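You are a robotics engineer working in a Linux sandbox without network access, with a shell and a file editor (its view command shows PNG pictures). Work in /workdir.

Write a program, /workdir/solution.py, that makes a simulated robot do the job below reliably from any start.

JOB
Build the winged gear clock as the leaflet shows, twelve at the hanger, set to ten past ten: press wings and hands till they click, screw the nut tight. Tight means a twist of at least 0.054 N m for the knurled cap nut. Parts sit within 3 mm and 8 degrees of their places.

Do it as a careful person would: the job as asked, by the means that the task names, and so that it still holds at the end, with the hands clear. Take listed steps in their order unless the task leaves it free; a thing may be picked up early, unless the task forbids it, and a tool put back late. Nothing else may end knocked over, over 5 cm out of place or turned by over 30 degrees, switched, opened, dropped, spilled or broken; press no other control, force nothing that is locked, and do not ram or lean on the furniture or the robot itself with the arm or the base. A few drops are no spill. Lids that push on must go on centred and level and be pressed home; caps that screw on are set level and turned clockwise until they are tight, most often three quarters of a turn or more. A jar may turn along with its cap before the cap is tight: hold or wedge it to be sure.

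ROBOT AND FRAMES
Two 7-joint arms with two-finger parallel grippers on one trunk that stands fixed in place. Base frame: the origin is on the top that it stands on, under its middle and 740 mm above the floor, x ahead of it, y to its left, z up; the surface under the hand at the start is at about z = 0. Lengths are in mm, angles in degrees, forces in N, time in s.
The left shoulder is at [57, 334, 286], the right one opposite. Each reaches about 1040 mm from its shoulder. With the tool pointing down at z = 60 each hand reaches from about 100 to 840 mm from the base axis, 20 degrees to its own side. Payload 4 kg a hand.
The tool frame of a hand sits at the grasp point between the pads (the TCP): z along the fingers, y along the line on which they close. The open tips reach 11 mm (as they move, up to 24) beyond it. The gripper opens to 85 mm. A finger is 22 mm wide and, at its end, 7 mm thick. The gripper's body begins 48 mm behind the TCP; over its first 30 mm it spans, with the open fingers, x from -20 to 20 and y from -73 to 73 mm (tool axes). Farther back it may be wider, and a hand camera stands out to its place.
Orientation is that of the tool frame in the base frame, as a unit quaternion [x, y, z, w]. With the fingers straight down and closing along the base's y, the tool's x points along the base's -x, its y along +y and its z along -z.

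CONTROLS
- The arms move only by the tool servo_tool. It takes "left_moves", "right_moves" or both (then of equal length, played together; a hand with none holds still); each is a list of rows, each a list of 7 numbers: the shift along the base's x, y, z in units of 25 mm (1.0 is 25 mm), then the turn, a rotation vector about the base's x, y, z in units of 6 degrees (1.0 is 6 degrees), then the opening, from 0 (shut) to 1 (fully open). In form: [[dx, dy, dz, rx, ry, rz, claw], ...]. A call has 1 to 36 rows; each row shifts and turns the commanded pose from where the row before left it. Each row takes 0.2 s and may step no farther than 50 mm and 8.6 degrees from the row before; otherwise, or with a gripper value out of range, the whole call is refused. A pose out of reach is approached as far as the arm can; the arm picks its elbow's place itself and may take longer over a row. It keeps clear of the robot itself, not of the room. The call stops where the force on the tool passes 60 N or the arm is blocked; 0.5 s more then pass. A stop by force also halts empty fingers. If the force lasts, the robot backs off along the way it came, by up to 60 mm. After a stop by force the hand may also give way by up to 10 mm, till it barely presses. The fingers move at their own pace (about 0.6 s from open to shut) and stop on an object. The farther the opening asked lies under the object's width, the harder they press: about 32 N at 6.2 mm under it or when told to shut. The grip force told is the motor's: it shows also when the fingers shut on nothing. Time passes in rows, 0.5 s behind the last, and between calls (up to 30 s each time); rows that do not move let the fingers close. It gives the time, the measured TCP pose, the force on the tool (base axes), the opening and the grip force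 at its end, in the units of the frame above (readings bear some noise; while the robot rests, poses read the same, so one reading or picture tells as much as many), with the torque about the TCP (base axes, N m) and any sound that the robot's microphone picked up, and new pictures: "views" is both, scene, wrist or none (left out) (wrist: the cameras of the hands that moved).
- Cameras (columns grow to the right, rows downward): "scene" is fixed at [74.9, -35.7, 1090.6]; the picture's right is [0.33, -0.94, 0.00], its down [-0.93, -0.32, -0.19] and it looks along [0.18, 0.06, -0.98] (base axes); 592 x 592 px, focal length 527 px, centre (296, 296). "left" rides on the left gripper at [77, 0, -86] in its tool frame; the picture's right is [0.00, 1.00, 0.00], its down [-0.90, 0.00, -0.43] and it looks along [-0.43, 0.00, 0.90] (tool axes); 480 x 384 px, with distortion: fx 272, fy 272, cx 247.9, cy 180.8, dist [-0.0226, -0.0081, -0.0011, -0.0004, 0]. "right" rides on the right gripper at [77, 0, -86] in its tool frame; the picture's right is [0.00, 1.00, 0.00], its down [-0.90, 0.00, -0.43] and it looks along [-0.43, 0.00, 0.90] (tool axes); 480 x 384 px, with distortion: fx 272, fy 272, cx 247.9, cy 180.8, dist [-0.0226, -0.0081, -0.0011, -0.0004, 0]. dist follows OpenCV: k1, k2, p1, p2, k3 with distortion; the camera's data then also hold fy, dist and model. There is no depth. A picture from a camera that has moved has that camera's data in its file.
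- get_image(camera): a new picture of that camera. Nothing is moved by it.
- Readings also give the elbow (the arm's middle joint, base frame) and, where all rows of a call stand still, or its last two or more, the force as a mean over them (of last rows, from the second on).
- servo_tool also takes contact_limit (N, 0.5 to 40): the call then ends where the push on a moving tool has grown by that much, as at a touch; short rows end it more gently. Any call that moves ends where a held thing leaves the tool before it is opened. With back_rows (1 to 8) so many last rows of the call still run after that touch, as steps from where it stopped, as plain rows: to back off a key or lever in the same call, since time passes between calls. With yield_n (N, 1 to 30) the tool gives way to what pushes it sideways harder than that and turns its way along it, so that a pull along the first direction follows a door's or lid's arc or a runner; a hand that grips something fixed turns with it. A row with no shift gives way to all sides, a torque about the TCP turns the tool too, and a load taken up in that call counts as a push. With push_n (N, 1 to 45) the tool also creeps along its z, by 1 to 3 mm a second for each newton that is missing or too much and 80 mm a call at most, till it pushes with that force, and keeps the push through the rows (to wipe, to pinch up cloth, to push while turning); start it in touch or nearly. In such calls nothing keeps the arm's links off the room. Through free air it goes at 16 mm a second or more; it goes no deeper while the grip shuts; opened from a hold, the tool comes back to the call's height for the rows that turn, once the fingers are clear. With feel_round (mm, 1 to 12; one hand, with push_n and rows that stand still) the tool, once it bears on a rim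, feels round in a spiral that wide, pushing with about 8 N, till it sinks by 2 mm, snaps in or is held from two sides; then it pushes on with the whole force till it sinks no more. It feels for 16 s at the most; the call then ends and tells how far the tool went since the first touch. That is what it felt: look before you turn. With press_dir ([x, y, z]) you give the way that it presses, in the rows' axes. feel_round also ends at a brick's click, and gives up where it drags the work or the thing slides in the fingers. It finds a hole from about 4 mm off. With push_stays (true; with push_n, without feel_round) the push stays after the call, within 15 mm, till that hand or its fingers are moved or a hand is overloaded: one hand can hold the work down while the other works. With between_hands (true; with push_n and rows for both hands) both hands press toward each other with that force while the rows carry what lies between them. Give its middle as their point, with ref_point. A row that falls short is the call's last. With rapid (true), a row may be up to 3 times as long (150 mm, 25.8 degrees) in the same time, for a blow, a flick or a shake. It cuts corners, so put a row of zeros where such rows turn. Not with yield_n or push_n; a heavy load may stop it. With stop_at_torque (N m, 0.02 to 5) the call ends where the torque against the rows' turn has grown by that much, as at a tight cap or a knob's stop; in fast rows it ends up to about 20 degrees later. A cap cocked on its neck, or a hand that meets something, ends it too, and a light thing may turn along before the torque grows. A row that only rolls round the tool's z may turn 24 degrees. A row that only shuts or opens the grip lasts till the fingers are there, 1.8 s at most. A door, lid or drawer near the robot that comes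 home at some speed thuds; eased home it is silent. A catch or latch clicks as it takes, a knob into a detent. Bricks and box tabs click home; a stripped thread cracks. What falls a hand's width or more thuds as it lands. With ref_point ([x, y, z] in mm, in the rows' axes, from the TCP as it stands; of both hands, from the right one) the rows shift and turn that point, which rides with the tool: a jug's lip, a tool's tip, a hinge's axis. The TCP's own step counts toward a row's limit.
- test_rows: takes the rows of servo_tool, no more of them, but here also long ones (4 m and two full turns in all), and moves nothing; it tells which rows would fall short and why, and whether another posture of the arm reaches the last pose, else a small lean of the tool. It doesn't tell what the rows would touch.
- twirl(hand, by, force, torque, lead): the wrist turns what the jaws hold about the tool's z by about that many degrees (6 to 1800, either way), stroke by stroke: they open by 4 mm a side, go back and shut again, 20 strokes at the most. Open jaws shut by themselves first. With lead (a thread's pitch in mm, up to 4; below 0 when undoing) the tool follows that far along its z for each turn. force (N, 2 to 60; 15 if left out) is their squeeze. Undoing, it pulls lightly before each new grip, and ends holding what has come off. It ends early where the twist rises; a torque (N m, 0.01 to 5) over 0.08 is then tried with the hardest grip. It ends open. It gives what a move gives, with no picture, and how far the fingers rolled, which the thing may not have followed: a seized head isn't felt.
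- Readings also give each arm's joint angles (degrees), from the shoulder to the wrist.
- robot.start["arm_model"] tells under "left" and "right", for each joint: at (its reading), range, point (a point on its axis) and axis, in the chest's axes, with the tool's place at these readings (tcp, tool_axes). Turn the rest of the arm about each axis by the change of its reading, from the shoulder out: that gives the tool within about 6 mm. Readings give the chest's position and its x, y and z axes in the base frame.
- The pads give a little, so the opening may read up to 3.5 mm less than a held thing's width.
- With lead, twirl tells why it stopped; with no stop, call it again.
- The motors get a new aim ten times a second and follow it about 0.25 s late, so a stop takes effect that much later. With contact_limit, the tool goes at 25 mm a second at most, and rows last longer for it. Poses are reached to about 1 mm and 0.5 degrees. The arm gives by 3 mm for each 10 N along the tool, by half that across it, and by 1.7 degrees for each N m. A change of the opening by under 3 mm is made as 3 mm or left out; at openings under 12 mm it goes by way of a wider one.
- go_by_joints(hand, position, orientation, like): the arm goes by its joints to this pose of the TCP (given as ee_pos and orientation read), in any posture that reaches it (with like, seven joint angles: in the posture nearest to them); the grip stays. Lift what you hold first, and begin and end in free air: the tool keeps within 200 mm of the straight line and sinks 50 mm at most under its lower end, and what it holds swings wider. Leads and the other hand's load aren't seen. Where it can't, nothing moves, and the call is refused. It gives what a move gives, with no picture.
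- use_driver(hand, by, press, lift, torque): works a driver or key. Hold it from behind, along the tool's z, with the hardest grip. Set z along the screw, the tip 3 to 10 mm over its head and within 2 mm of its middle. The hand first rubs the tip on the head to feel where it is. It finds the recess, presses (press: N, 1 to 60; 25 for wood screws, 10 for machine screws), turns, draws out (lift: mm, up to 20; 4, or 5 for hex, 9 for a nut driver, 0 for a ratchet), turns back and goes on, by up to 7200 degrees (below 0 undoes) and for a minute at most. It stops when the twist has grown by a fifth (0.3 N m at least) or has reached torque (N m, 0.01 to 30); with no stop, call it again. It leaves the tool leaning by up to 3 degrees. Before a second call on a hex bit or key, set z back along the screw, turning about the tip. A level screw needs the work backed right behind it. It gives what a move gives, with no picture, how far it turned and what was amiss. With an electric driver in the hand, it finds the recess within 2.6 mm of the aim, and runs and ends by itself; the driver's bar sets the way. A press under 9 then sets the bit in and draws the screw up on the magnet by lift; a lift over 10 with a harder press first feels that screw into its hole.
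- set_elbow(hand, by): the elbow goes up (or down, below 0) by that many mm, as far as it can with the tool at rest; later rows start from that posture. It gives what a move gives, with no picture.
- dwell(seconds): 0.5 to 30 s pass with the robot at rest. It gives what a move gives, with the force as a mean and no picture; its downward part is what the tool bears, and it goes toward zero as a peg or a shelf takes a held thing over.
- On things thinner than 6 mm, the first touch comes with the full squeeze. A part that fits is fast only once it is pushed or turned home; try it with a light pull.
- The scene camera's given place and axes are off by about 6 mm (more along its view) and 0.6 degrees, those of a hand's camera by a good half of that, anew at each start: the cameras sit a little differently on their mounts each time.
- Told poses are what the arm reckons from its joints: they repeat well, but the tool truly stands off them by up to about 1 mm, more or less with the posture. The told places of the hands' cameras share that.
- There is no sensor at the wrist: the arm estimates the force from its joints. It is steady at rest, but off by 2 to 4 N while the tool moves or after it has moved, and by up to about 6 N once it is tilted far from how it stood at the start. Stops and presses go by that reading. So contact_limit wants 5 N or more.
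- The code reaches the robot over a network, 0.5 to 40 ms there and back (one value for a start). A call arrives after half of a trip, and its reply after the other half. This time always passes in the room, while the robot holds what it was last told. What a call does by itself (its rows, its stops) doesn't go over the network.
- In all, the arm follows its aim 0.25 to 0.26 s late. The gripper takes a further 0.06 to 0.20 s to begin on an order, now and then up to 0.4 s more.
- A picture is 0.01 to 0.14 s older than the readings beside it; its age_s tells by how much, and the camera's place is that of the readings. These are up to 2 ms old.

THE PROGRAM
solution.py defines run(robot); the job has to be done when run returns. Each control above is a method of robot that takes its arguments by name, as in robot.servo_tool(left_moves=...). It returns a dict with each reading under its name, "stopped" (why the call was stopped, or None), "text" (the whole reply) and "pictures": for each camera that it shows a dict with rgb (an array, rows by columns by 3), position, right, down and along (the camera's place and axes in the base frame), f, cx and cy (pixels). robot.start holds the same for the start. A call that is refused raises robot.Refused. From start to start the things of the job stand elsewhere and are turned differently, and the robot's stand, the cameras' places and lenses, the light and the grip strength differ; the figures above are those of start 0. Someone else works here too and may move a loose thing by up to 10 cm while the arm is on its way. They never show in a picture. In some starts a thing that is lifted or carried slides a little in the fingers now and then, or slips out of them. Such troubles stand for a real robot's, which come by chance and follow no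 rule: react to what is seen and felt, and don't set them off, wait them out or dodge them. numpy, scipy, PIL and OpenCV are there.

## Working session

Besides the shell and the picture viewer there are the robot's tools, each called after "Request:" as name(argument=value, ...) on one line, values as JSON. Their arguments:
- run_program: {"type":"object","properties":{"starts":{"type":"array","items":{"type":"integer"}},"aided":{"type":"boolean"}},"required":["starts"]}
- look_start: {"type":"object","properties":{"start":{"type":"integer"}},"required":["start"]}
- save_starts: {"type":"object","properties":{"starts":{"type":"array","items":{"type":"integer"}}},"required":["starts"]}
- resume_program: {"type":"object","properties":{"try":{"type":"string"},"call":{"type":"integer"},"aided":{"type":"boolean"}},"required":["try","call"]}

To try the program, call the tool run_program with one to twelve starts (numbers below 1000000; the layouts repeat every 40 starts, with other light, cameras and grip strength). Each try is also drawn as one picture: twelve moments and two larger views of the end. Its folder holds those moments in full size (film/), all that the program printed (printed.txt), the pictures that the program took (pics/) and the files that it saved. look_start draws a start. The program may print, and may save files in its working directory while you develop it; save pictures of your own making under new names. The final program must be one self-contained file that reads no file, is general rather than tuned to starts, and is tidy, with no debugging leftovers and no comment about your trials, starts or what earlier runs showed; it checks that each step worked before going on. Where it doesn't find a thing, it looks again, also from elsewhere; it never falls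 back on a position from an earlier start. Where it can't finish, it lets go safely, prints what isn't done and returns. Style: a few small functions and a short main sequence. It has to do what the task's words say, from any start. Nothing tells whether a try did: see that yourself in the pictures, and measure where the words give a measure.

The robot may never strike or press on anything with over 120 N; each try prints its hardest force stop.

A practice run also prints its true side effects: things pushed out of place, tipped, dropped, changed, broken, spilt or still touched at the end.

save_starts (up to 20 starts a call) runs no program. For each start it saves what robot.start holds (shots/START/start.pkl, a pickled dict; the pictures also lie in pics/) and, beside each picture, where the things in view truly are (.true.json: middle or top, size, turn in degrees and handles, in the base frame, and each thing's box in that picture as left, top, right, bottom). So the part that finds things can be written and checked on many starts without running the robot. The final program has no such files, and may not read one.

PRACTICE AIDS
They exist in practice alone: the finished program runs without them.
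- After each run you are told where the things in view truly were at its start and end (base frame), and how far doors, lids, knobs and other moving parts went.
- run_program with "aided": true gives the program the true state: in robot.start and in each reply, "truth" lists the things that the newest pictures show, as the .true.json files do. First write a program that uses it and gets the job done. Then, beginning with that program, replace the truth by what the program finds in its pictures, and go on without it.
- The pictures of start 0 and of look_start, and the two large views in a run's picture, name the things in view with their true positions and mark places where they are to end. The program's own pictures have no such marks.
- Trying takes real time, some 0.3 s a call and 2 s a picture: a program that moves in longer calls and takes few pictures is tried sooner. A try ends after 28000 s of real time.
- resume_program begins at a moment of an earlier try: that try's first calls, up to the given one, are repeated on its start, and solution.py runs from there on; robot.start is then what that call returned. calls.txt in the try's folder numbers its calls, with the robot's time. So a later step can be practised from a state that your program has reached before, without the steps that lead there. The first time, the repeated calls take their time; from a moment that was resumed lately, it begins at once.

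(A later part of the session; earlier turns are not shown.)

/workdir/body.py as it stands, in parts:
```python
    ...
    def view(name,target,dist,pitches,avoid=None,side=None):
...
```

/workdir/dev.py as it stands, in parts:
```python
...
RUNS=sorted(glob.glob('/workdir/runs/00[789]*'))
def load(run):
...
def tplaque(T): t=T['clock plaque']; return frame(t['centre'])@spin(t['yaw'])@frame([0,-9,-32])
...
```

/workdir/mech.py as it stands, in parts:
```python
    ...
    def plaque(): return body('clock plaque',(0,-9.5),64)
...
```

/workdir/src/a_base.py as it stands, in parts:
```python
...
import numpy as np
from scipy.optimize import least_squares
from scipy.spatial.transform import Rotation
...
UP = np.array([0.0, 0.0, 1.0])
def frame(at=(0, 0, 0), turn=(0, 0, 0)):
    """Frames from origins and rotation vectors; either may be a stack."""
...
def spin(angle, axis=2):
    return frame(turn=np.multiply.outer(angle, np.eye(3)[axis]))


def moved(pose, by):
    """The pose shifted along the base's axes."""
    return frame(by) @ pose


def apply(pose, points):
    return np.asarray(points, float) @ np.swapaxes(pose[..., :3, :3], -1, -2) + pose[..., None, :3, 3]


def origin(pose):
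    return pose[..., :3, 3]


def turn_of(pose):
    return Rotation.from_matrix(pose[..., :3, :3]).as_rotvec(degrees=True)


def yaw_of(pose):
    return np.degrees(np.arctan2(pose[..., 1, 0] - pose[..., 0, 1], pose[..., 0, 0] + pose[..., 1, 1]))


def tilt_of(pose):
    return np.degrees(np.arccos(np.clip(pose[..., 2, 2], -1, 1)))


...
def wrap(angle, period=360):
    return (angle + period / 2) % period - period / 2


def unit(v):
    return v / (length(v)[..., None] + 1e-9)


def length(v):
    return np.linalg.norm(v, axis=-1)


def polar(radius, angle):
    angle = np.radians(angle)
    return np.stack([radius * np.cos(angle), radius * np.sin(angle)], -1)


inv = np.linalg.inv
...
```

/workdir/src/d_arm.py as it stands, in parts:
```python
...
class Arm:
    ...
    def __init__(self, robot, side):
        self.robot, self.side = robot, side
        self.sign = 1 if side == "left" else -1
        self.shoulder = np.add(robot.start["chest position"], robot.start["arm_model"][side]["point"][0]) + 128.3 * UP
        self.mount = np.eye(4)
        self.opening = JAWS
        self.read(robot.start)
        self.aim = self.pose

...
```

View /workdir/v/s.png

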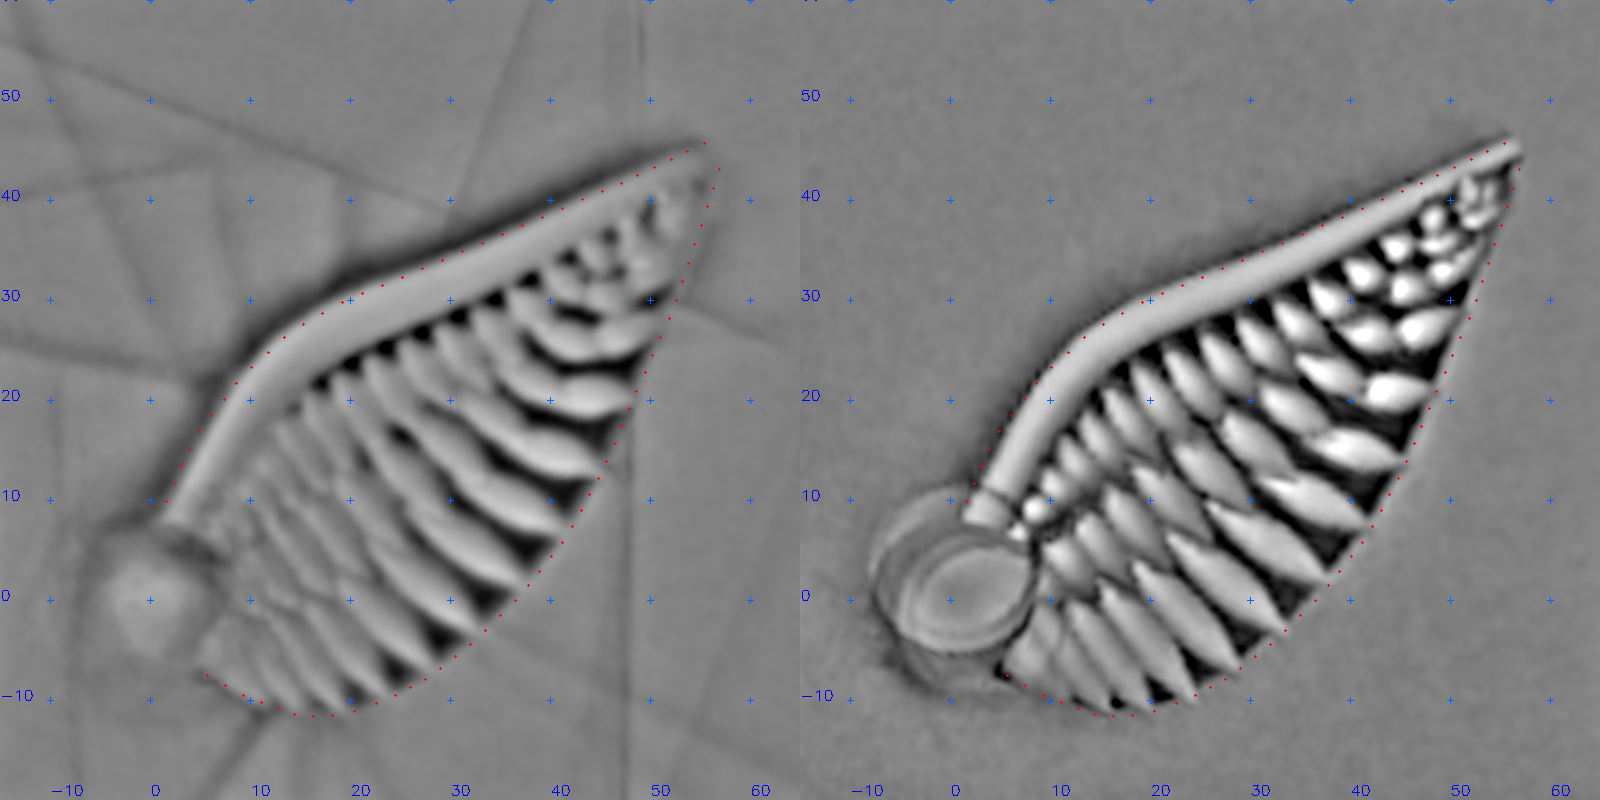

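```bash
cd /workdir; cat > src/b_shapes.py <<'E'


# ---------------------------------------------------------------- shapes
# An edge sample is a row: point, tangent, the normals of its two faces, and how well it shows when both are seen.

def arc(radius, start=0, end=360, at=(0, 0), step=1.8):
    return at + polar(radius, np.linspace(start, end, int(np.radians(abs(end - start)) * radius / step) + 3))


def edge(path, height, facing=1, step=2.0, crease=0.5):
    """Samples of a top (facing 1) or bottom edge; the body lies to the left of the path."""
    rows, path = [], np.asarray(path, float)
    for a, b in zip(path, path[1:]):
        count, (dx, dy) = max(1, round(length(b - a) / step)), unit(b - a)
        rows += [[*(a + (b - a) * (k + 0.5) / count), height, dx, dy, 0, 0, 0, facing, dy, -dx, 0, crease]
                 for k in range(count)]
    return np.array(rows)


def mark(path, height, facing=1, step=2.0):
    """Samples of a line that shows whenever its face does."""
    return edge(path, height, facing, step) * np.r_[np.ones(9), np.zeros(4)]


def slab(path, bottom, top, step=2.0, crease=0.5):
    return np.vstack([edge(path, top, 1, step, crease), edge(path, bottom, -1, step, crease)])


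def flanks(radius, bottom, top, ribs=0.0):
    """Samples of the outline that an upright cylinder shows from any side."""
    return np.array([[*polar(radius, angle), z, *UP, *polar(1, angle - 12), 0, *polar(1, angle + 12), 0, ribs]
                     for angle in range(0, 360, 24) for z in np.arange(bottom + 1.5, top - 1, 2.5)])


def hub(radius, bottom, top):
    return np.vstack([edge(arc(radius), top, crease=0.7), flanks(radius, bottom, top)])


def mirrored(rows):
    return rows * np.r_[np.tile((-1, 1, 1), 4), 1]


def grid(half_x, half_y, step):
    return np.mgrid[-half_x:half_x + 0.1:step, -half_y:half_y + 0.1:step].reshape(2, -1).T


def raised(points, height):
    return np.c_[points, np.broadcast_to(height, len(points))]


def gear_edges(radius, teeth, spokes):
    corners = np.arange(4 * teeth + 1)
    rows = [slab(polar(radius - 2.4 * np.isin(corners % 4, (0, 3)), corners * 90 / teeth), 0, 3, 3), hub(7, 3, 12),
            mark(arc(2.3, step=1.2), 12), mark(arc(2.3, step=1.2), 0, -1)]
    for start, end in itertools.pairwise(np.linspace(0, 360, spokes + 1)):
        window = [polar(8, end - 10.5), *arc(radius - 5, end - 7.2, start + 7.2, step=3), polar(8, start + 10.5)]
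        rows.append(slab(window, 0, 3, 3))
    return np.vstack(rows)


def hand_edges(radius, bore, blade):
    side = slab(blade, 0, 1.8, crease=0)
    return np.vstack([side, mirrored(side), hub(radius, 0, 8), edge(arc(radius, 110, 430), 0, -1, crease=0.3),
                      mark(arc(bore), 8), mark(arc(bore), 0, -1)])


def wing_edges():
    trailing = [(4.8, -7), (10.3, -10), (15.3, -11.7), (19.3, -11.5), (23.8, -10), (28.3, -7.5), (32.8, -3.8),
                (37.3, 0.7), (41.8, 6.5), (45.3, 13), (48.3, 20), (52.3, 29), (57.3, 44)]
    leading = [(56.3, 46), (46.3, 41.3), (28.3, 33.5), (20.3, 30.3), (14.3, 27), (9.3, 22.5), (4.3, 16), (1.3, 9)]
    rib = [(6.5, 10), (13, 20), (17, 23.5), (22, 26), (30, 29.8), (52, 42)]
    feathers = [[(18, -8.6), (13, -2.3)], [(22.5, -7.7), (16.5, -0.7)], [(27, -5.2), (20.5, 1.4)], [(31.5, -1.7), (23.5, 5)],
                [(36, 3.2), (28, 8.3)], [(40, 8.4), (33, 11.2)], [(43.5, 14), (37.5, 16)], [(46.5, 20.6), (42, 21)]]
    return np.vstack([slab(trailing, 1, 2, crease=0), slab(leading, 2, 3, crease=0), mark(rib, 3.5), hub(7.6, 3, 12)]
                     + [mark(np.add(line, [0.8 * side, 1.1 * side]), 3, step=3) for line in feathers for side in (-1, 1)])


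def nut_edges():
    return np.vstack([edge(arc(8.8), 11.6, crease=0), mark(arc(7.6), 13), flanks(8.8, 0, 12, 0.6), edge(arc(8.8), 0, -1),
                      mark(arc(2.6, step=0.8), 0, -1)])


def ring_edges():
    return np.vstack([slab(arc(76, step=4), 0, 11, 5), slab(arc(58, 360, 0, step=4), 0, 11, 5)])


def plaque_edges():
    outline = [*arc(85.85, -90, -10.7, step=5), *arc(21.85, -90, 90, (96, 6), 4), *arc(85.85, 19, 83, step=5)]
    side = np.vstack([slab(outline, 2, 16.3, 5, 0), edge(arc(10, -40, 90, (0, 94), 3), 10, crease=0)])
    return np.vstack([side, mirrored(side), slab(arc(56.95, step=4), 20.6, 21, 5, 0)])


class Thing:
    """Something to be found: its edges, points on its top, and its pose once it has been seen."""

    def __init__(self, name, edges, top=None):
        self.name, self.edges, self.pose = name, edges, None
        self.points = edges[:, :3]
        self.top = self.points if top is None else top
        self.middle = (self.points.min(0) + self.points.max(0)) / 2
        self.size = length(self.points - self.middle).max()


class Part(Thing):
    """A part with its hub (width, height) and its seat on the plaque."""

    def __init__(self, name, edges, colour, hub, seat, symmetry=1):
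        super().__init__(name, edges)
        self.colour, self.seat, self.symmetry = colour, seat, symmetry
        self.width, self.height = hub
        self.corners = self.points[ConvexHull(self.points).vertices]
        self.corners = self.corners[::len(self.corners) // 50 + 1]


def make_board():
    outline = [(-100, -140), (100, -140), (100, 140), (-100, 140), (-100, -140)]
    return Thing("board", slab(outline, 0, 8, 10), raised(grid(100, 140, 2), 8))


def make_leaflet():
    """A card that leans back; the room kept free round it is wider than the card."""
    face = mark([(-210, 160), (-210, 0), (210, 0), (210, 160)], 0, step=8)
    stand = frame((0, -96, 0)) @ spin(70, 0)
    edges = np.c_[apply(stand, face[:, :3]), (face[:, 3:12].reshape(-1, 3) @ stand[:3, :3].T).reshape(-1, 9), face[:, 12]]
    room = grid(220, 100, 2)
    return Thing("leaflet", edges, raised(room, np.minimum(280, (102 - np.abs(room[:, 1])) * 3.1)))


def make_plaque(parts):
    plan = grid(118, 104, 1)
    wood = (length(plan) < 86) | (length(np.c_[np.maximum(np.abs(plan[:, 0]) - 96, 0), plan[:, 1] - 6]) < 22)
    heights = np.where(length(plan) < 56.5, 22.0, 18.0 * wood)
    for part in parts:
        heights[length(plan - origin(part.seat)[:2]) < 2.5] = part.seat[2, 3] + 11
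    for radius, height in (7, 39), (4, 47), (3, 64):
        heights[length(plan) <= radius] = height
    return Thing("plaque", plaque_edges(), raised(plan, heights)[heights > 0])


def make_gear(name, colour, radius, teeth, spokes, pin, height):
    return Part(name, gear_edges(radius, teeth, spokes), colour, (14, 12), frame((*polar(*pin), height)), spokes or teeth)


def make_parts():
    """The parts in the leaflet's order."""
    hour = hand_edges(9, 4.2, [(2, 9), (1.7, 28.5), (6, 32.3), (0, 46.5)])
    minute = hand_edges(7.5, 3.2, [(2.5, 7.5), (2.1, 58), (0, 67)])
    return [make_gear("steel gear", "grey", 16, 16, 4, (36, -90), 22),
            make_gear("copper gear", "red", 19, 18, 5, (34, 30), 22),
            make_gear("brass gear", "gold", 22, 22, 6, (32, 150), 22),
            Part("numeral ring", ring_edges(), None, (18, 11), frame((0, 0, 18))),
            Part("left wing", mirrored(wing_edges()), "grey", (16, 12), frame((-98, 6, 18))),
            Part("right wing", wing_edges(), "grey", (16, 12), frame((98, 6, 18))),
            make_gear("black gear", "dark", 13, 12, 0, (40, -50), 26),
            make_gear("verdigris gear", "green", 15, 14, 4, (36, 95), 26),
            Part("hour hand", hour, "dark", (18, 8), frame((0, 0, 39)) @ spin(55)),
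            Part("minute hand", minute, "dark", (15, 8), frame((0, 0, 47)) @ spin(-60)),
            Part("cap nut", nut_edges(), "gold", (18, 13), frame((0, 0, 60.5)), 12)]


class Relief:
    """How high the things stand over the table, by the millimetre."""

    def __init__(self, clouds):
        self.heights = np.zeros((900, 2000), np.float32)
        for cloud in clouds:
            np.maximum.at(self.heights, self.cells(cloud), np.float32(cloud[:, 2]))
        self.heights = cv2.dilate(self.heights, np.ones((3, 3)))

    @staticmethod
    def cells(points):
        return (points[..., 0] + 0.5).astype(int).clip(0, 899), (points[..., 1] + 1000.5).astype(int).clip(0, 1999)

    def gap(self, points):
        """How far each point is above what stands under it."""
        return points[..., 2] - self.heights[self.cells(points)]
E
sed -i 's/^from scipy.optimize import least_squares/from scipy.spatial import ConvexHull/' src/a_base.py
cat > src/c_vision.py <<'E'


# ---------------------------------------------------------------- seeing

RANDOM = np.random.default_rng(0)
FLAT, FREE = np.array([1, 1, 0, 0, 0, 1]), np.ones(6)


def finger_drop(opening):
    """How far the finger tips reach beyond the tool's point."""
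    return np.sqrt(57 ** 2 - (opening / 2 - 6) ** 2) - 32.9


def gripper_boxes(opening):
    """The gripper as boxes (low corner, high corner) in the tool's frame."""
    y, z = opening / 2, finger_drop(opening)
    finger = np.array([[(-11, y, z - 9), (11, y + 7, z)], [(-11, y, z - 41), (11, y + 12.5, z - 9)],
                       [(-17, y, z - 55), (17, y + 34, z - 39)], [(-20, y, -60), (20, max(y + 34, 60), z - 55)]])
    return np.vstack([finger, np.sort(finger * [1, -1, 1], 1), [[(-22, -73, -78), (22, 73, -48)]]])


def ramp(values, low, high):
    return np.clip((values - low) / (high - low), 0, 1)


def colour_maps(rgb):
    """For each of the parts' colours, how much every pixel's neighbourhood has of it."""
    red, green, blue = cv2.split(cv2.GaussianBlur(np.log(rgb + np.float32(4)), (0, 0), 0.7))
    warm, leafy, light = red - blue, green - (red + blue) / 2, (red + green + blue) / 3
    shade = cv2.morphologyEx(light, cv2.MORPH_CLOSE, np.ones((55, 55))) - light
    neutral = ramp(np.abs(leafy), 0.16, 0.1)
    maps = {"green": ramp(leafy - 0.3 * warm, 0.18, 0.3), "red": ramp(0.25 * warm - leafy, 0.08, 0.15),
            "gold": ramp(leafy + 0.2 * warm, 0.14, 0.24) * ramp(leafy, 0.05, 0.12) * ramp(warm, 0.15, 0.35),
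            "dark": neutral * ramp(warm, 0.45, 0.25) * ramp(shade, 0.2, 0.5),
            "grey": neutral * ramp(warm, 0.35, 0.2) * ramp(shade, 0.9, 0.6)}
    return {name: cv2.dilate(share, np.ones((5, 5))) for name, share in maps.items()}


def edge_fields(rgb):
    """The direction of the edges (as cosine and sine of its double), at three degrees of blur."""
    light = cv2.GaussianBlur(np.sqrt(rgb + np.float32(12)), (0, 0), 0.6)
    light += 1.5 * cv2.GaussianBlur(light - light.mean(2, keepdims=True), (0, 0), 0.6)
    across, down = cv2.Scharr(light, -1, 1, 0) / 32, cv2.Scharr(light, -1, 0, 1) / 32
    field = np.dstack([(down ** 2 - across ** 2).sum(2), -2 * (across * down).sum(2)])
    field /= (cv2.dilate(length(field), np.ones((3, 3))) + 0.1)[..., None]
    return field, cv2.GaussianBlur(field, (0, 0), 1.3) * 1.6, cv2.GaussianBlur(field, (0, 0), 3.5) * 3.5


class View:
    """A picture of a hand's camera, without its distortion."""

    def __init__(self, picture, arm):
        self.arm, self.tool = arm, arm.pose
        self.told = frame(picture["position"])
        self.told[:3, :3] = np.transpose([picture["right"], picture["down"], picture["along"]])
        self.lens = np.array([[picture["f"], 0, picture["cx"] - 0.5], [0, picture["fy"], picture["cy"] - 0.5], [0, 0, 1]])
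        size = picture["rgb"].shape[1::-1]
        maps = cv2.initUndistortRectifyMap(self.lens, np.array(picture["dist"]), None, self.lens, size, cv2.CV_32FC1)
        self.rgb = cv2.remap(picture["rgb"], *maps, cv2.INTER_CUBIC, borderMode=cv2.BORDER_REPLICATE)
        self.fields, self.colours = edge_fields(self.rgb), colour_maps(self.rgb)
        self.clear = np.zeros(size[::-1], np.float32)
        self.clear[3:-3, 3:-3] = 1
        for box in gripper_boxes(arm.width):
            self.hide(apply(self.tool, list(itertools.product(*box.T))))

    @property
    def pose(self):
        return self.told @ self.arm.mount

    def pixels(self, points):
        rays = apply(inv(self.pose), points) @ self.lens.T
        return np.float32(rays[..., :2] / np.maximum(rays[..., 2:], 5))

    def shows(self, point):
        return cv2.remap(self.clear, self.pixels([[point]]), None, cv2.INTER_NEAREST).item() > 0

    def hide(self, points):
        hull = cv2.convexHull(self.pixels(points)).round().astype(np.int32)
        cv2.fillConvexPoly(self.clear, hull, 0)
        cv2.polylines(self.clear, [hull], True, 0, 3)

    def spots(self, colour, height=12):
        """Where edges of that colour run in all directions, as rows of a point at the height and a strength."""
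        field = self.fields[0] * (self.colours[colour] * cv2.erode(self.clear, np.ones((9, 9))))[..., None]
        busy = cv2.GaussianBlur(length(field), (0, 0), 5) - length(cv2.GaussianBlur(field, (0, 0), 5))
        rows, columns = np.nonzero((busy == cv2.dilate(busy, np.ones((15, 15)))) & (busy > 0.04))
        rays = np.c_[columns, rows, np.ones(len(rows))] @ (self.pose[:3, :3] @ inv(self.lens)).T
        return np.c_[origin(self.pose) + rays * (height - self.pose[2, 3]) / rays[:, 2:], busy[rows, columns]]

    def agreement(self, edges, poses, blur, colour):
        """For each pose (in the camera's frame): the summed match of the edges in sight, and how many those are."""
        edges = np.float32(edges)
        lens = np.float32(self.lens @ poses[:, :3]).transpose(1, 0, 2)
        x, y, z = lens[..., :3] @ edges[:, :3].T + lens[..., 3:]
        dx, dy, dz = lens[..., :3] @ edges[:, 3:6].T
        x, y = x / np.maximum(z, 5), y / np.maximum(z, 5)
        dx, dy = dx - x * dz, dy - y * dz
        eye = np.float32(-origin(poses)[:, None] @ poses[:, :3, :3])[:, 0]
        first, second = (eye @ n.T > (n * edges[:, :3]).sum(1) for n in (edges[:, 6:9], edges[:, 9:12]))
        weight = ((first ^ second) + (first & second) * edges[:, 12]) * cv2.remap(self.clear, x, y, cv2.INTER_NEAREST)
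        field = cv2.remap(self.fields[blur], x, y, cv2.INTER_LINEAR)
        along = (field[..., 0] * (dx * dx - dy * dy) + field[..., 1] * 2 * dx * dy) / (dx * dx + dy * dy + 1)
        if colour:
            along *= cv2.remap(self.colours[colour], x, y, cv2.INTER_NEAREST)
        return (along * weight).sum(1), weight.sum(1)


def match(edges, poses, views, blur=0, colour=None, mounts=np.eye(4)):
    """How well each pose lays the edges on those of the pictures: about 0 by chance, 1 at best."""
    local = [inv(view.pose @ mounts) @ poses for view in views]
    scores = []
    for some in np.array_split(np.arange(len(poses)), len(poses) * len(edges) // 60000 + 1):
        sums = sum(np.array(view.agreement(edges, seen[some], blur, colour)) for view, seen in zip(views, local))
        scores.append(sums[0] / (sums[1] + 0.15 * len(edges)))
    return np.concatenate(scores)


def climb(score, spread, rounds=16, count=96):
    """The numbers near zero with the best score, by a cloud of trials that follows the best of them."""
    mean, cover = np.zeros(len(spread)), np.diag(np.square(spread) + 1e-12)
    for _ in range(rounds):
        trials = mean + RANDOM.normal(size=(count, len(mean))) @ np.linalg.cholesky(cover).T
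        best = trials[np.argsort(-score(trials))[:count // 6]]
        cover = 0.5 * cover + 0.5 * (best - mean).T @ (best - mean) / len(best)
        mean = best.mean(0)
    return mean


def nudged(thing, poses, steps):
    """The poses shifted, and turned about the thing's middle, by steps in mm at its rim."""
    middle = apply(poses, [thing.middle])[..., 0, :]
    return frame(middle + steps[..., :3], steps[..., 3:] * 57 / thing.size) @ moved(poses, -middle)


def search(thing, views, seeds, spread, blur=1, colour=None, doubt=lambda poses: 0):
    """The best pose that grows from the seeds, and its score; doubt takes points off for unlikely poses."""
    def score(poses, blur=0, stride=1):
        return match(thing.edges[::stride], poses, views, blur, colour) - doubt(poses)

    poses = seeds[np.argsort(-score(seeds, blur, 3))]
    for keep, share, most in (160, 1, 2), (100, 0.8, 2), (60, 0.6, 1), (30, 0.5, 1), (12, 0.35, 0), (6, 0.25, 0):
        steps = RANDOM.normal(size=(len(poses[:keep]), 40, 6)) * spread * share
        steps[:, 0] = 0
        trials = nudged(thing, poses[:keep, None], steps)
        scores = score(trials.reshape(-1, 4, 4), min(blur, most)).reshape(-1, 40)
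        poses = trials[np.arange(len(scores)), scores.argmax(1)][np.argsort(-scores.max(1))]
    poses = np.array([nudged(thing, pose, climb(lambda steps: score(nudged(thing, pose, steps)), spread * 0.25))
                      for pose in poses[:3]])
    scores = score(poses)
    return poses[scores.argmax()], scores.max()


def strewn(low, high, count):
    """Level poses spread evenly between two corners (x, y, z, yaw)."""
    values = RANDOM.uniform(low, high, (count, 4))
    return frame(values[:, :3], values[:, 3:] * UP)


def resting_poses(part, spot, relief, scatter, count=16000):
    """Ways in which a part may lie about the spot: flat, leaning off an edge, on its side or upside down."""
    on_side = 0.2 * ("hand" in part.name or "cap" in part.name)
    kind = RANDOM.choice(4, count, p=(0.55 - on_side, 0.35, on_side, 0.1))
    tilt = np.choose(kind, (0, RANDOM.uniform(3, 40, count), 90, RANDOM.uniform(130, 200, count).clip(0, 180)))
    yaw, way = RANDOM.uniform(0, 360, (2, count))
    poses = spin(yaw) @ spin(tilt, 1) @ spin(np.where(kind == 2, way // 180 * 180, way))
    anchor = part.middle * np.c_[RANDOM.uniform(-0.6, 1.6, (count, 1)).clip(0).repeat(2, 1), np.ones(count)]
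    poses = moved(poses, spot + RANDOM.normal(size=(count, 3)) * scatter - apply(poses, anchor[:, None])[:, 0])
    return moved(poses, -relief.gap(apply(poses, part.corners)).min(1)[:, None] * UP)


def unrest(part, poses, relief):
    """Points off for a part that would float, sink into what it lies on, or lie on its head."""
    gaps = relief.gap(apply(poses, part.corners))
    floating, sunk = gaps.min(1).clip(0), -np.partition(gaps, 3, axis=1)[:, 3].clip(None, 0)
    return 0.06 * ramp(floating, 1, 8) + 0.12 * ramp(sunk, 1, 7) + 0.05 * (poses[:, 2, 2] < -0.3)


def calibrate(arm, plaque, views):
    """Finds how the camera sits on the hand, from the plaque as it shows from several sides."""
    def poses(steps):
        return plaque.pose @ frame(steps[..., :3] * [1, 1, 0], steps[..., :3] * [0, 0, 0.6])

    def mounts(steps):
        return frame(steps[..., 3:6] + 200 * UP, steps[..., 6:] * 0.2) @ frame(-200 * UP)

    for blur, spread in (2, 3), (1, 1.5), (0, 1):
        steps = climb(lambda steps: match(plaque.edges, poses(steps), views, blur, mounts=mounts(steps))
                      - 0.03 * length(turn_of(arm.mount @ mounts(steps))) ** 2, [spread] * 9, 40, 144)
        plaque.pose, arm.mount = poses(steps), arm.mount @ mounts(steps)
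E
cat >> dev.py <<'E'
NAME={'brass gear':'large brass gear','black gear':'small black gear','cap nut':'knurled cap nut'}
OFF={'left wing':(26.3,-16),'right wing':(-26.3,-16),'hour hand':(0,-18.5),'minute hand':(0,-29.5)}
def perr(p,P,T):
    t=T[NAME.get(p.name,p.name)]; o=OFF.get(p.name,(0,0))
    return apply(P,[[-o[0],-o[1],p.height/2]])[0]-t['centre'],tilt_of(P)-t['tilt'],wrap(yaw_of(P)-t['yaw'],360/p.symmetry)*(t['tilt']<60 and 'cap' not in p.name)
def flat(t): return frame([*t['centre'][:2],0])@spin(t['yaw'])
E
cat > t7.py <<'E'
from dev import *
parts=make_parts(); PL=make_plaque(parts); B=make_board(); LF=make_leaflet(); RING=parts[3]
for run in RUNS:
    log,arms=load(run); L=[l for l in log if l['name']=='survey']; V=[l['view'] for l in L]; T=L[-1]['T']
    if len(sys.argv)>1:
        for A in arms.values(): A.mount=np.eye(4)
    def e(P,t,per=360): return '%4.1f %5.1f'%(length((origin(P)-origin(t))[:2]),wrap(yaw_of(P)-yaw_of(t),per))
    t0=time.time()
    P,s=search(PL,V,strewn((100,-420,0,0),(500,320,0,360),30000),FLAT*4,2)
    P,s=search(PL,V,P@spin(np.arange(0,360,4.)),FLAT*3,2); o='plq %.2f %s'%(s,e(P,tplaque(T)))
    for v in V: v.hide(apply(P,PL.points))
    P,s=search(RING,V,strewn((100,-700,0,0),(520,700,10,0),30000),FLAT*3+1,2); o+=' | ring %.2f %s'%(s,perr(RING,P,T)[0].round(1))
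    seeds=strewn((200,-700,0,60),(450,600,0,120),60000)
    for k in (0,1):
        P,s=search(B,V,seeds,FLAT*4,2); seeds=seeds[length(origin(seeds)-origin(P))>250]
        t=min((flat(T[b]) for b in ('gear board','ring board')),key=lambda t:length(origin(t)-origin(P))); o+=' | brd %.2f %s'%(s,e(P,t,180))
    P,s=search(LF,V,strewn((500,-450,0,-110),(720,350,0,-70),40000),FLAT*4,2); o+=' | leaf %.2f %s'%(s,e(P,flat(T['clock leaflet'])))
    print(run[-7:],o,round(time.time()-t0,1))
E
python t7.py; python t7.py raw
```

```text
_start7 plq 0.54  0.8  -0.2 | ring 0.42 [-0.5 -1.8 -3. ] | brd 0.57  0.7  -0.5 | brd 0.60  1.5   0.6 | leaf 0.36  3.4  -0.5 9.6
_start0 plq 0.72  0.8  -0.5 | ring 0.50 [ 0.1 -0.6 -0.7] | brd 0.66  0.7   0.0 | brd 0.58  0.2   0.4 | leaf 0.59  0.6  -0.3 9.0
start17 plq 0.66  0.3   0.4 | ring 0.54 [-1.  -1.3  1.1] | brd 0.58  0.9  -0.0 | brd 0.56  0.3   0.1 | leaf 0.47  1.4   0.3 8.6
_start2 plq 0.72  1.9   0.1 | ring 0.47 [1.6 1.8 0.3] | brd 0.57  1.2   0.3 | brd 0.61  1.3  -0.1 | leaf 0.44  4.6   0.4 8.8
_start5 plq 0.62  1.1   0.1 | ring 0.48 [-0.6  1.4 -1.2] | brd 0.66  1.0   0.0 | brd 0.47  1.0  -0.2 | leaf 0.36  2.9  -0.3 8.5
start13 plq 0.67  0.8  -0.4 | ring 0.49 [-1.8  0.6  0.6] | brd 0.59  2.2  -0.3 | brd 0.57  1.0   0.3 | leaf 0.50  1.1   0.3 8.6
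start18 plq 0.68  0.9   0.0 | ring 0.51 [ 0.5 -1.2  1. ] | brd 0.62  2.0   0.2 | brd 0.57  2.0   0.2 | leaf 0.47  1.4  -0.2 8.7
start22 plq 0.68  1.6   0.3 | ring 0.50 [-1.5  0.2  0.6] | brd 0.63  2.8   0.2 | brd 0.60  2.2   0.1 | leaf 0.44  1.4   0.4 8.9
start26 plq 0.61  0.8   0.5 | ring 0.48 [-1.5 -2.2 -2.6] | brd 0.65  1.2  -0.3 | brd 0.61  1.3   0.1 | leaf 0.40  2.7  -0.1 8.9
start37 plq 0.60  1.6  -0.1 | ring 0.49 [-1.5 -1.  -1.9] | brd 0.61  1.6  -0.1 | brd 0.60  1.0   0.1 | leaf 0.48  1.8   0.6 8.8
start38 plq 0.64  0.5   0.0 | ring 0.45 [-1.4  2.9 -1.8] | brd 0.60  1.1  -0.0 | brd 0.58  0.5   0.0 | leaf 0.52  2.5   0.1 9.0
_start7 plq 0.42  3.7  -0.1 | ring 0.42 [-1.4 -4.1 -5.8] | brd 0.52  6.0  -0.1 | brd 0.46  5.2   0.8 | leaf 0.35  3.7  -0.5 9.3
_start0 plq 0.37  3.8  -0.5 | ring 0.48 [ 0.9  0.2 -7.4] | brd 0.63  2.7   0.0 | brd 0.42  5.1   0.4 | leaf 0.57  0.7  -0.2 9.1
start17 plq 0.36  3.7   0.8 | ring 0.44 [-0.3  2.4  2.8] | brd 0.48  4.0  -0.0 | brd 0.38  3.5   0.2 | leaf 0.50  2.4   0.2 9.0
_start2 plq 0.51  2.6   0.3 | ring 0.42 [ 0.3  3.2 -3.9] | brd 0.56  1.9   0.1 | brd 0.47  1.3   0.2 | leaf 0.41  7.6   0.3 8.5
_start5 plq 0.50  4.3   0.4 | ring 0.41 [-3.6  4.3 -5.9] | brd 0.56  4.3   0.2 | brd 0.37  5.2  -0.1 | leaf 0.33 11.7  -1.0 8.9
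start13 plq 0.37  3.3  -0.6 | ring 0.49 [-7.   1.3 -4.7] | brd 0.42  2.5   0.0 | brd 0.43  4.0   0.4 | leaf 0.41  5.8   0.3 8.8
start18 plq 0.48  3.4  -0.1 | ring 0.50 [-3.2  1.8 -3.8] | brd 0.51  1.6   0.1 | brd 0.41  6.4   0.0 | leaf 0.48  4.4  -0.1 8.8
start22 plq 0.48  6.3   0.2 | ring 0.45 [-1.3 -3.8 -3.1] | brd 0.58  3.9   0.3 | brd 0.52  1.7   0.1 | leaf 0.41  7.4   0.4 8.8
start26 plq 0.39  3.3   0.6 | ring 0.47 [-4.3 -4.5 -0.4] | brd 0.52  5.5   0.2 | brd 0.49  5.4  -0.2 | leaf 0.40  4.6  -0.1 9.1
start37 plq 0.55  4.8  -0.4 | ring 0.49 [-0.6 -3.9  3.2] | brd 0.58  2.7   0.1 | brd 0.53  5.2  -0.4 | leaf 0.43  1.9   0.5 9.2
start38 plq 0.39  1.6  -0.1 | ring 0.45 [-2.9  2.  -6.1] | brd 0.51  3.8   0.1 | brd 0.46  1.0  -0.1 | leaf 0.46  3.7   0.1 8.9
```

```bash
cd /workdir; cat > t8.py <<'E'
from dev import *
parts=make_parts(); PL=make_plaque(parts); B=make_board(); LF=make_leaflet(); RING=parts[3]
small=[p for p in parts if p.colour]
for run in RUNS:
    log,arms=load(run); L=[l for l in log if l['name']=='survey']; V=[l['view'] for l in L]; T=L[-1]['T']; t0=time.time()
    PL.pose=tplaque(T); LF.pose=flat(T['clock leaflet']); RING.pose=frame(T['numeral ring']['centre'])@frame((0,0,-5.5))
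    relief=Relief([apply(flat(T[b]),B.top) for b in ('gear board','ring board')]+[apply(PL.pose,PL.top)])
    taken=Relief([apply(t.pose,t.top) for t in (PL,LF)])
    spots={}
    for c in ('grey','red','gold','dark','green'):
        S=np.vstack([v.spots(c) for v in V]); S=S[(S[:,0]>100)&(S[:,0]<560)&(abs(S[:,1])<740)]
        S=S[(taken.gap(S[:,:3])>0)&(abs(length(S[:,:2]-origin(RING.pose)[:2])-67)>13)]; S=S[np.argsort(-S[:,3])]; K=[]
        for s in S:
            if all(length(s[:2]-k[:2])>16 for k in K): K.append(s)
        spots[c]=K
    o=''
    for p in small:
        c=np.array(T[NAME.get(p.name,p.name)]['centre']); K=spots[p.colour][:10]
        R=[search(p,[v for v in V if v.shows(s[:3])],resting_poses(p,s[:3],relief,4,8000),FREE*2,1,p.colour,lambda P:unrest(p,P,relief)) for s in K]
        ok=[length(perr(p,P,T)[0][:2])<15 for P,s in R]
        sp=[i for i,s in enumerate(K) if length(s[:2]-c[:2])<p.size+3]
        good=max([s for (P,s),k in zip(R,ok) if k],default=0); bad=max([s for (P,s),k in zip(R,ok) if not k],default=0)
        o+=' %s %s/%d %02d:%02d%s|'%(p.name[:3],sp[0] if sp else '-',len(spots[p.colour]),good*100,bad*100,'!' if bad>=good else '')
    print(run[-2:],o,round(time.time()-t0))
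E
cat > t4.py <<'E'
from dev import *
allp=make_parts(); parts=[p for p in allp if p.colour]; B=make_board()
out={}; S={}; C={}
for run in RUNS:
    log,arms=load(run); T=log[-1]['T']
    relief=Relief([apply(flat(T[b]),B.top) for b in ('gear board','ring board')])
    for p in parts:
        n=NAME.get(p.name,p.name); L=[l for l in log if l['name']==n]
        if len(L)<2: continue
        T=L[-1]['T']; V=[l['view'] for l in L]; c=np.array(T[n]['centre'])
        def f(q): return search(q,V,resting_poses(q,apply(P0,[p.middle])[0],relief,4),FREE*1.5,1,q.colour,lambda P:unrest(q,P,relief))
        P0=moved(frame(c),-p.middle+RANDOM.normal(size=3)*3)
        P,sc=f(p); e=perr(p,P,T); out[run,p.name]=P
        wrong=[(f(q)[1],q.name) for q in parts if q is not p and q.colour==p.colour]
        S.setdefault(p.name,[]).append([sc,length(e[0]),abs(e[1]),abs(e[2])])
        if length(e[0])>3 or abs(e[1])>6: print(run,p.name,sc,e)
        for w,qn in wrong: C.setdefault(p.name,[]).append((round(float(w-sc),2),round(float(w),2),qn[:6]))
for k,v in S.items(): v=np.array(v); print(k,'score',v[:,0].min().round(2),v[:,0].mean().round(2),'max err',v[:,1:].max(0),'rivals',sorted(C.get(k,[]))[::-1][:3])
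pickle.dump(out,open('fits.pkl','wb'))
E
export OMP_NUM_THREADS=1 OPENBLAS_NUM_THREADS=1; python t4.py > o4.txt & python t8.py; wait; cat o4.txt
```

```text
t7  ste 2/139 25:40!| cop -/36 00:17!| bra 0/24 28:14| lef 7/139 35:39!| rig 1/139 32:23| bla 4/45 25:31!| ver 0/2 21:00| hou -/45 00:33!| min 9/45 37:27| cap 2/24 54:31| 24
t0  ste 3/99 28:38!| cop 0/9 25:23| bra 0/24 30:13| lef 7/99 27:40!| rig 1/99 33:41!| bla 4/41 26:24| ver 0/1 22:00| hou 0/41 49:35| min -/41 00:35!| cap 3/24 59:29| 29
17  ste 4/391 29:26| cop 0/13 25:41!| bra 0/5 35:07| lef 1/391 39:24| rig 0/391 34:21| bla -/38 00:20!| ver 0/2 19:00| hou -/38 00:27!| min -/38 00:28!| cap 2/5 56:36| 27
t2  ste 6/138 29:35!| cop 0/7 28:34!| bra 0/4 33:07| lef 0/138 34:24| rig 1/138 29:51!| bla 2/50 30:29| ver 0/2 23:00| hou 1/50 55:32| min 5/50 59:34| cap 2/4 56:31| 27
t5  ste 1/338 28:21| cop 0/14 23:46!| bra 0/5 30:10| lef 0/338 30:51!| rig 6/338 28:56!| bla 3/42 24:23| ver 0/1 22:00| hou 9/42 48:30| min 1/42 44:32| cap 2/5 47:38| 25
13  ste 1/215 25:35!| cop 0/88 24:12| bra 0/14 30:08| lef 8/215 00:25!| rig 0/215 34:30| bla 3/43 27:20| ver 0/1 23:00| hou -/43 00:34!| min -/43 00:35!| cap 2/14 57:30| 27
18  ste 0/293 30:23| cop 0/71 25:19| bra 0/16 29:14| lef 3/293 32:30| rig 1/293 36:26| bla 3/45 28:23| ver 0/7 21:08| hou 9/45 54:31| min 5/45 51:31| cap 3/16 44:28| 31
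22  ste 3/380 27:30!| cop 0/3 15:20!| bra 0/4 31:13| lef 1/380 29:25| rig 5/380 33:25| bla 1/38 26:26| ver 0/7 24:09| hou 7/38 40:40| min 3/38 44:42| cap 3/4 59:36| 23
26  ste 3/231 24:42!| cop 0/5 22:21| bra 0/7 33:08| lef 4/231 23:55!| rig 0/231 33:61!| bla 8/38 26:20| ver 0/1 25:00| hou 9/38 50:24| min -/38 00:32!| cap 3/7 55:34| 24
37  ste 1/143 27:43!| cop 0/65 27:22| bra 0/61 28:09| lef 2/143 30:25| rig 0/143 33:25| bla 4/40 29:26| ver 0/2 21:00| hou 8/40 29:31!| min 2/40 49:28| cap 1/61 41:25| 29
38  ste 2/151 31:40!| cop 0/53 26:24| bra 0/23 35:10| lef 3/151 22:23!| rig 0/151 27:41!| bla 4/41 27:25| ver 0/2 23:00| hou 6/41 52:28| min 2/41 45:25| cap 3/23 62:30| 29
/workdir/runs/009_start22 right wing 0.41785940527915955 (array([-1.31,  1.62, -2.37]), np.float64(1.8841319601310527), np.float64(-1.562193357461183))
steel gear score 0.31 0.37 max err [2.25 2.98 0.39] rivals [(-0.19, 0.12, 'left w'), (-0.21, 0.1, 'right '), (-0.24, 0.1, 'left w')]
copper gear score 0.37 0.46 max err [1.77 1.22 0.61] rivals []
brass gear score 0.48 0.51 max err [1.78 1.23 0.54] rivals [(-0.24, 0.27, 'cap nu'), (-0.24, 0.25, 'cap nu'), (-0.25, 0.25, 'cap nu')]
left wing score 0.3 0.36 max err [2.38 5.87 3.63] rivals [(-0.04, 0.26, 'right '), (-0.12, 0.2, 'steel '), (-0.13, 0.24, 'steel ')]
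right wing score 0.29 0.36 max err [3.16 3.6  2.18] rivals [(-0.07, 0.26, 'steel '), (-0.09, 0.29, 'steel '), (-0.11, 0.18, 'steel ')]
black gear score 0.38 0.41 max err [2.26 1.73 1.27] rivals [(-0.12, 0.26, 'minute'), (-0.17, 0.22, 'minute'), (-0.19, 0.22, 'minute')]
verdigris gear score 0.41 0.44 max err [2.21 2.71 3.88] rivals []
hour hand score 0.3 0.5 max err [1.77 3.99 1.64] rivals [(-0.05, 0.25, 'minute'), (-0.07, 0.23, 'black '), (-0.12, 0.39, 'minute')]
minute hand score 0.5 0.56 max err [2.5  2.45 3.57] rivals [(-0.03, 0.52, 'hour h'), (-0.2, 0.31, 'hour h'), (-0.23, 0.36, 'hour h')]
cap nut score 0.42 0.53 max err [2.07 2.8  0.  ] rivals [(-0.37, 0.06, 'brass '), (-0.39, 0.06, 'brass '), (-0.44, 0.06, 'brass ')]
```

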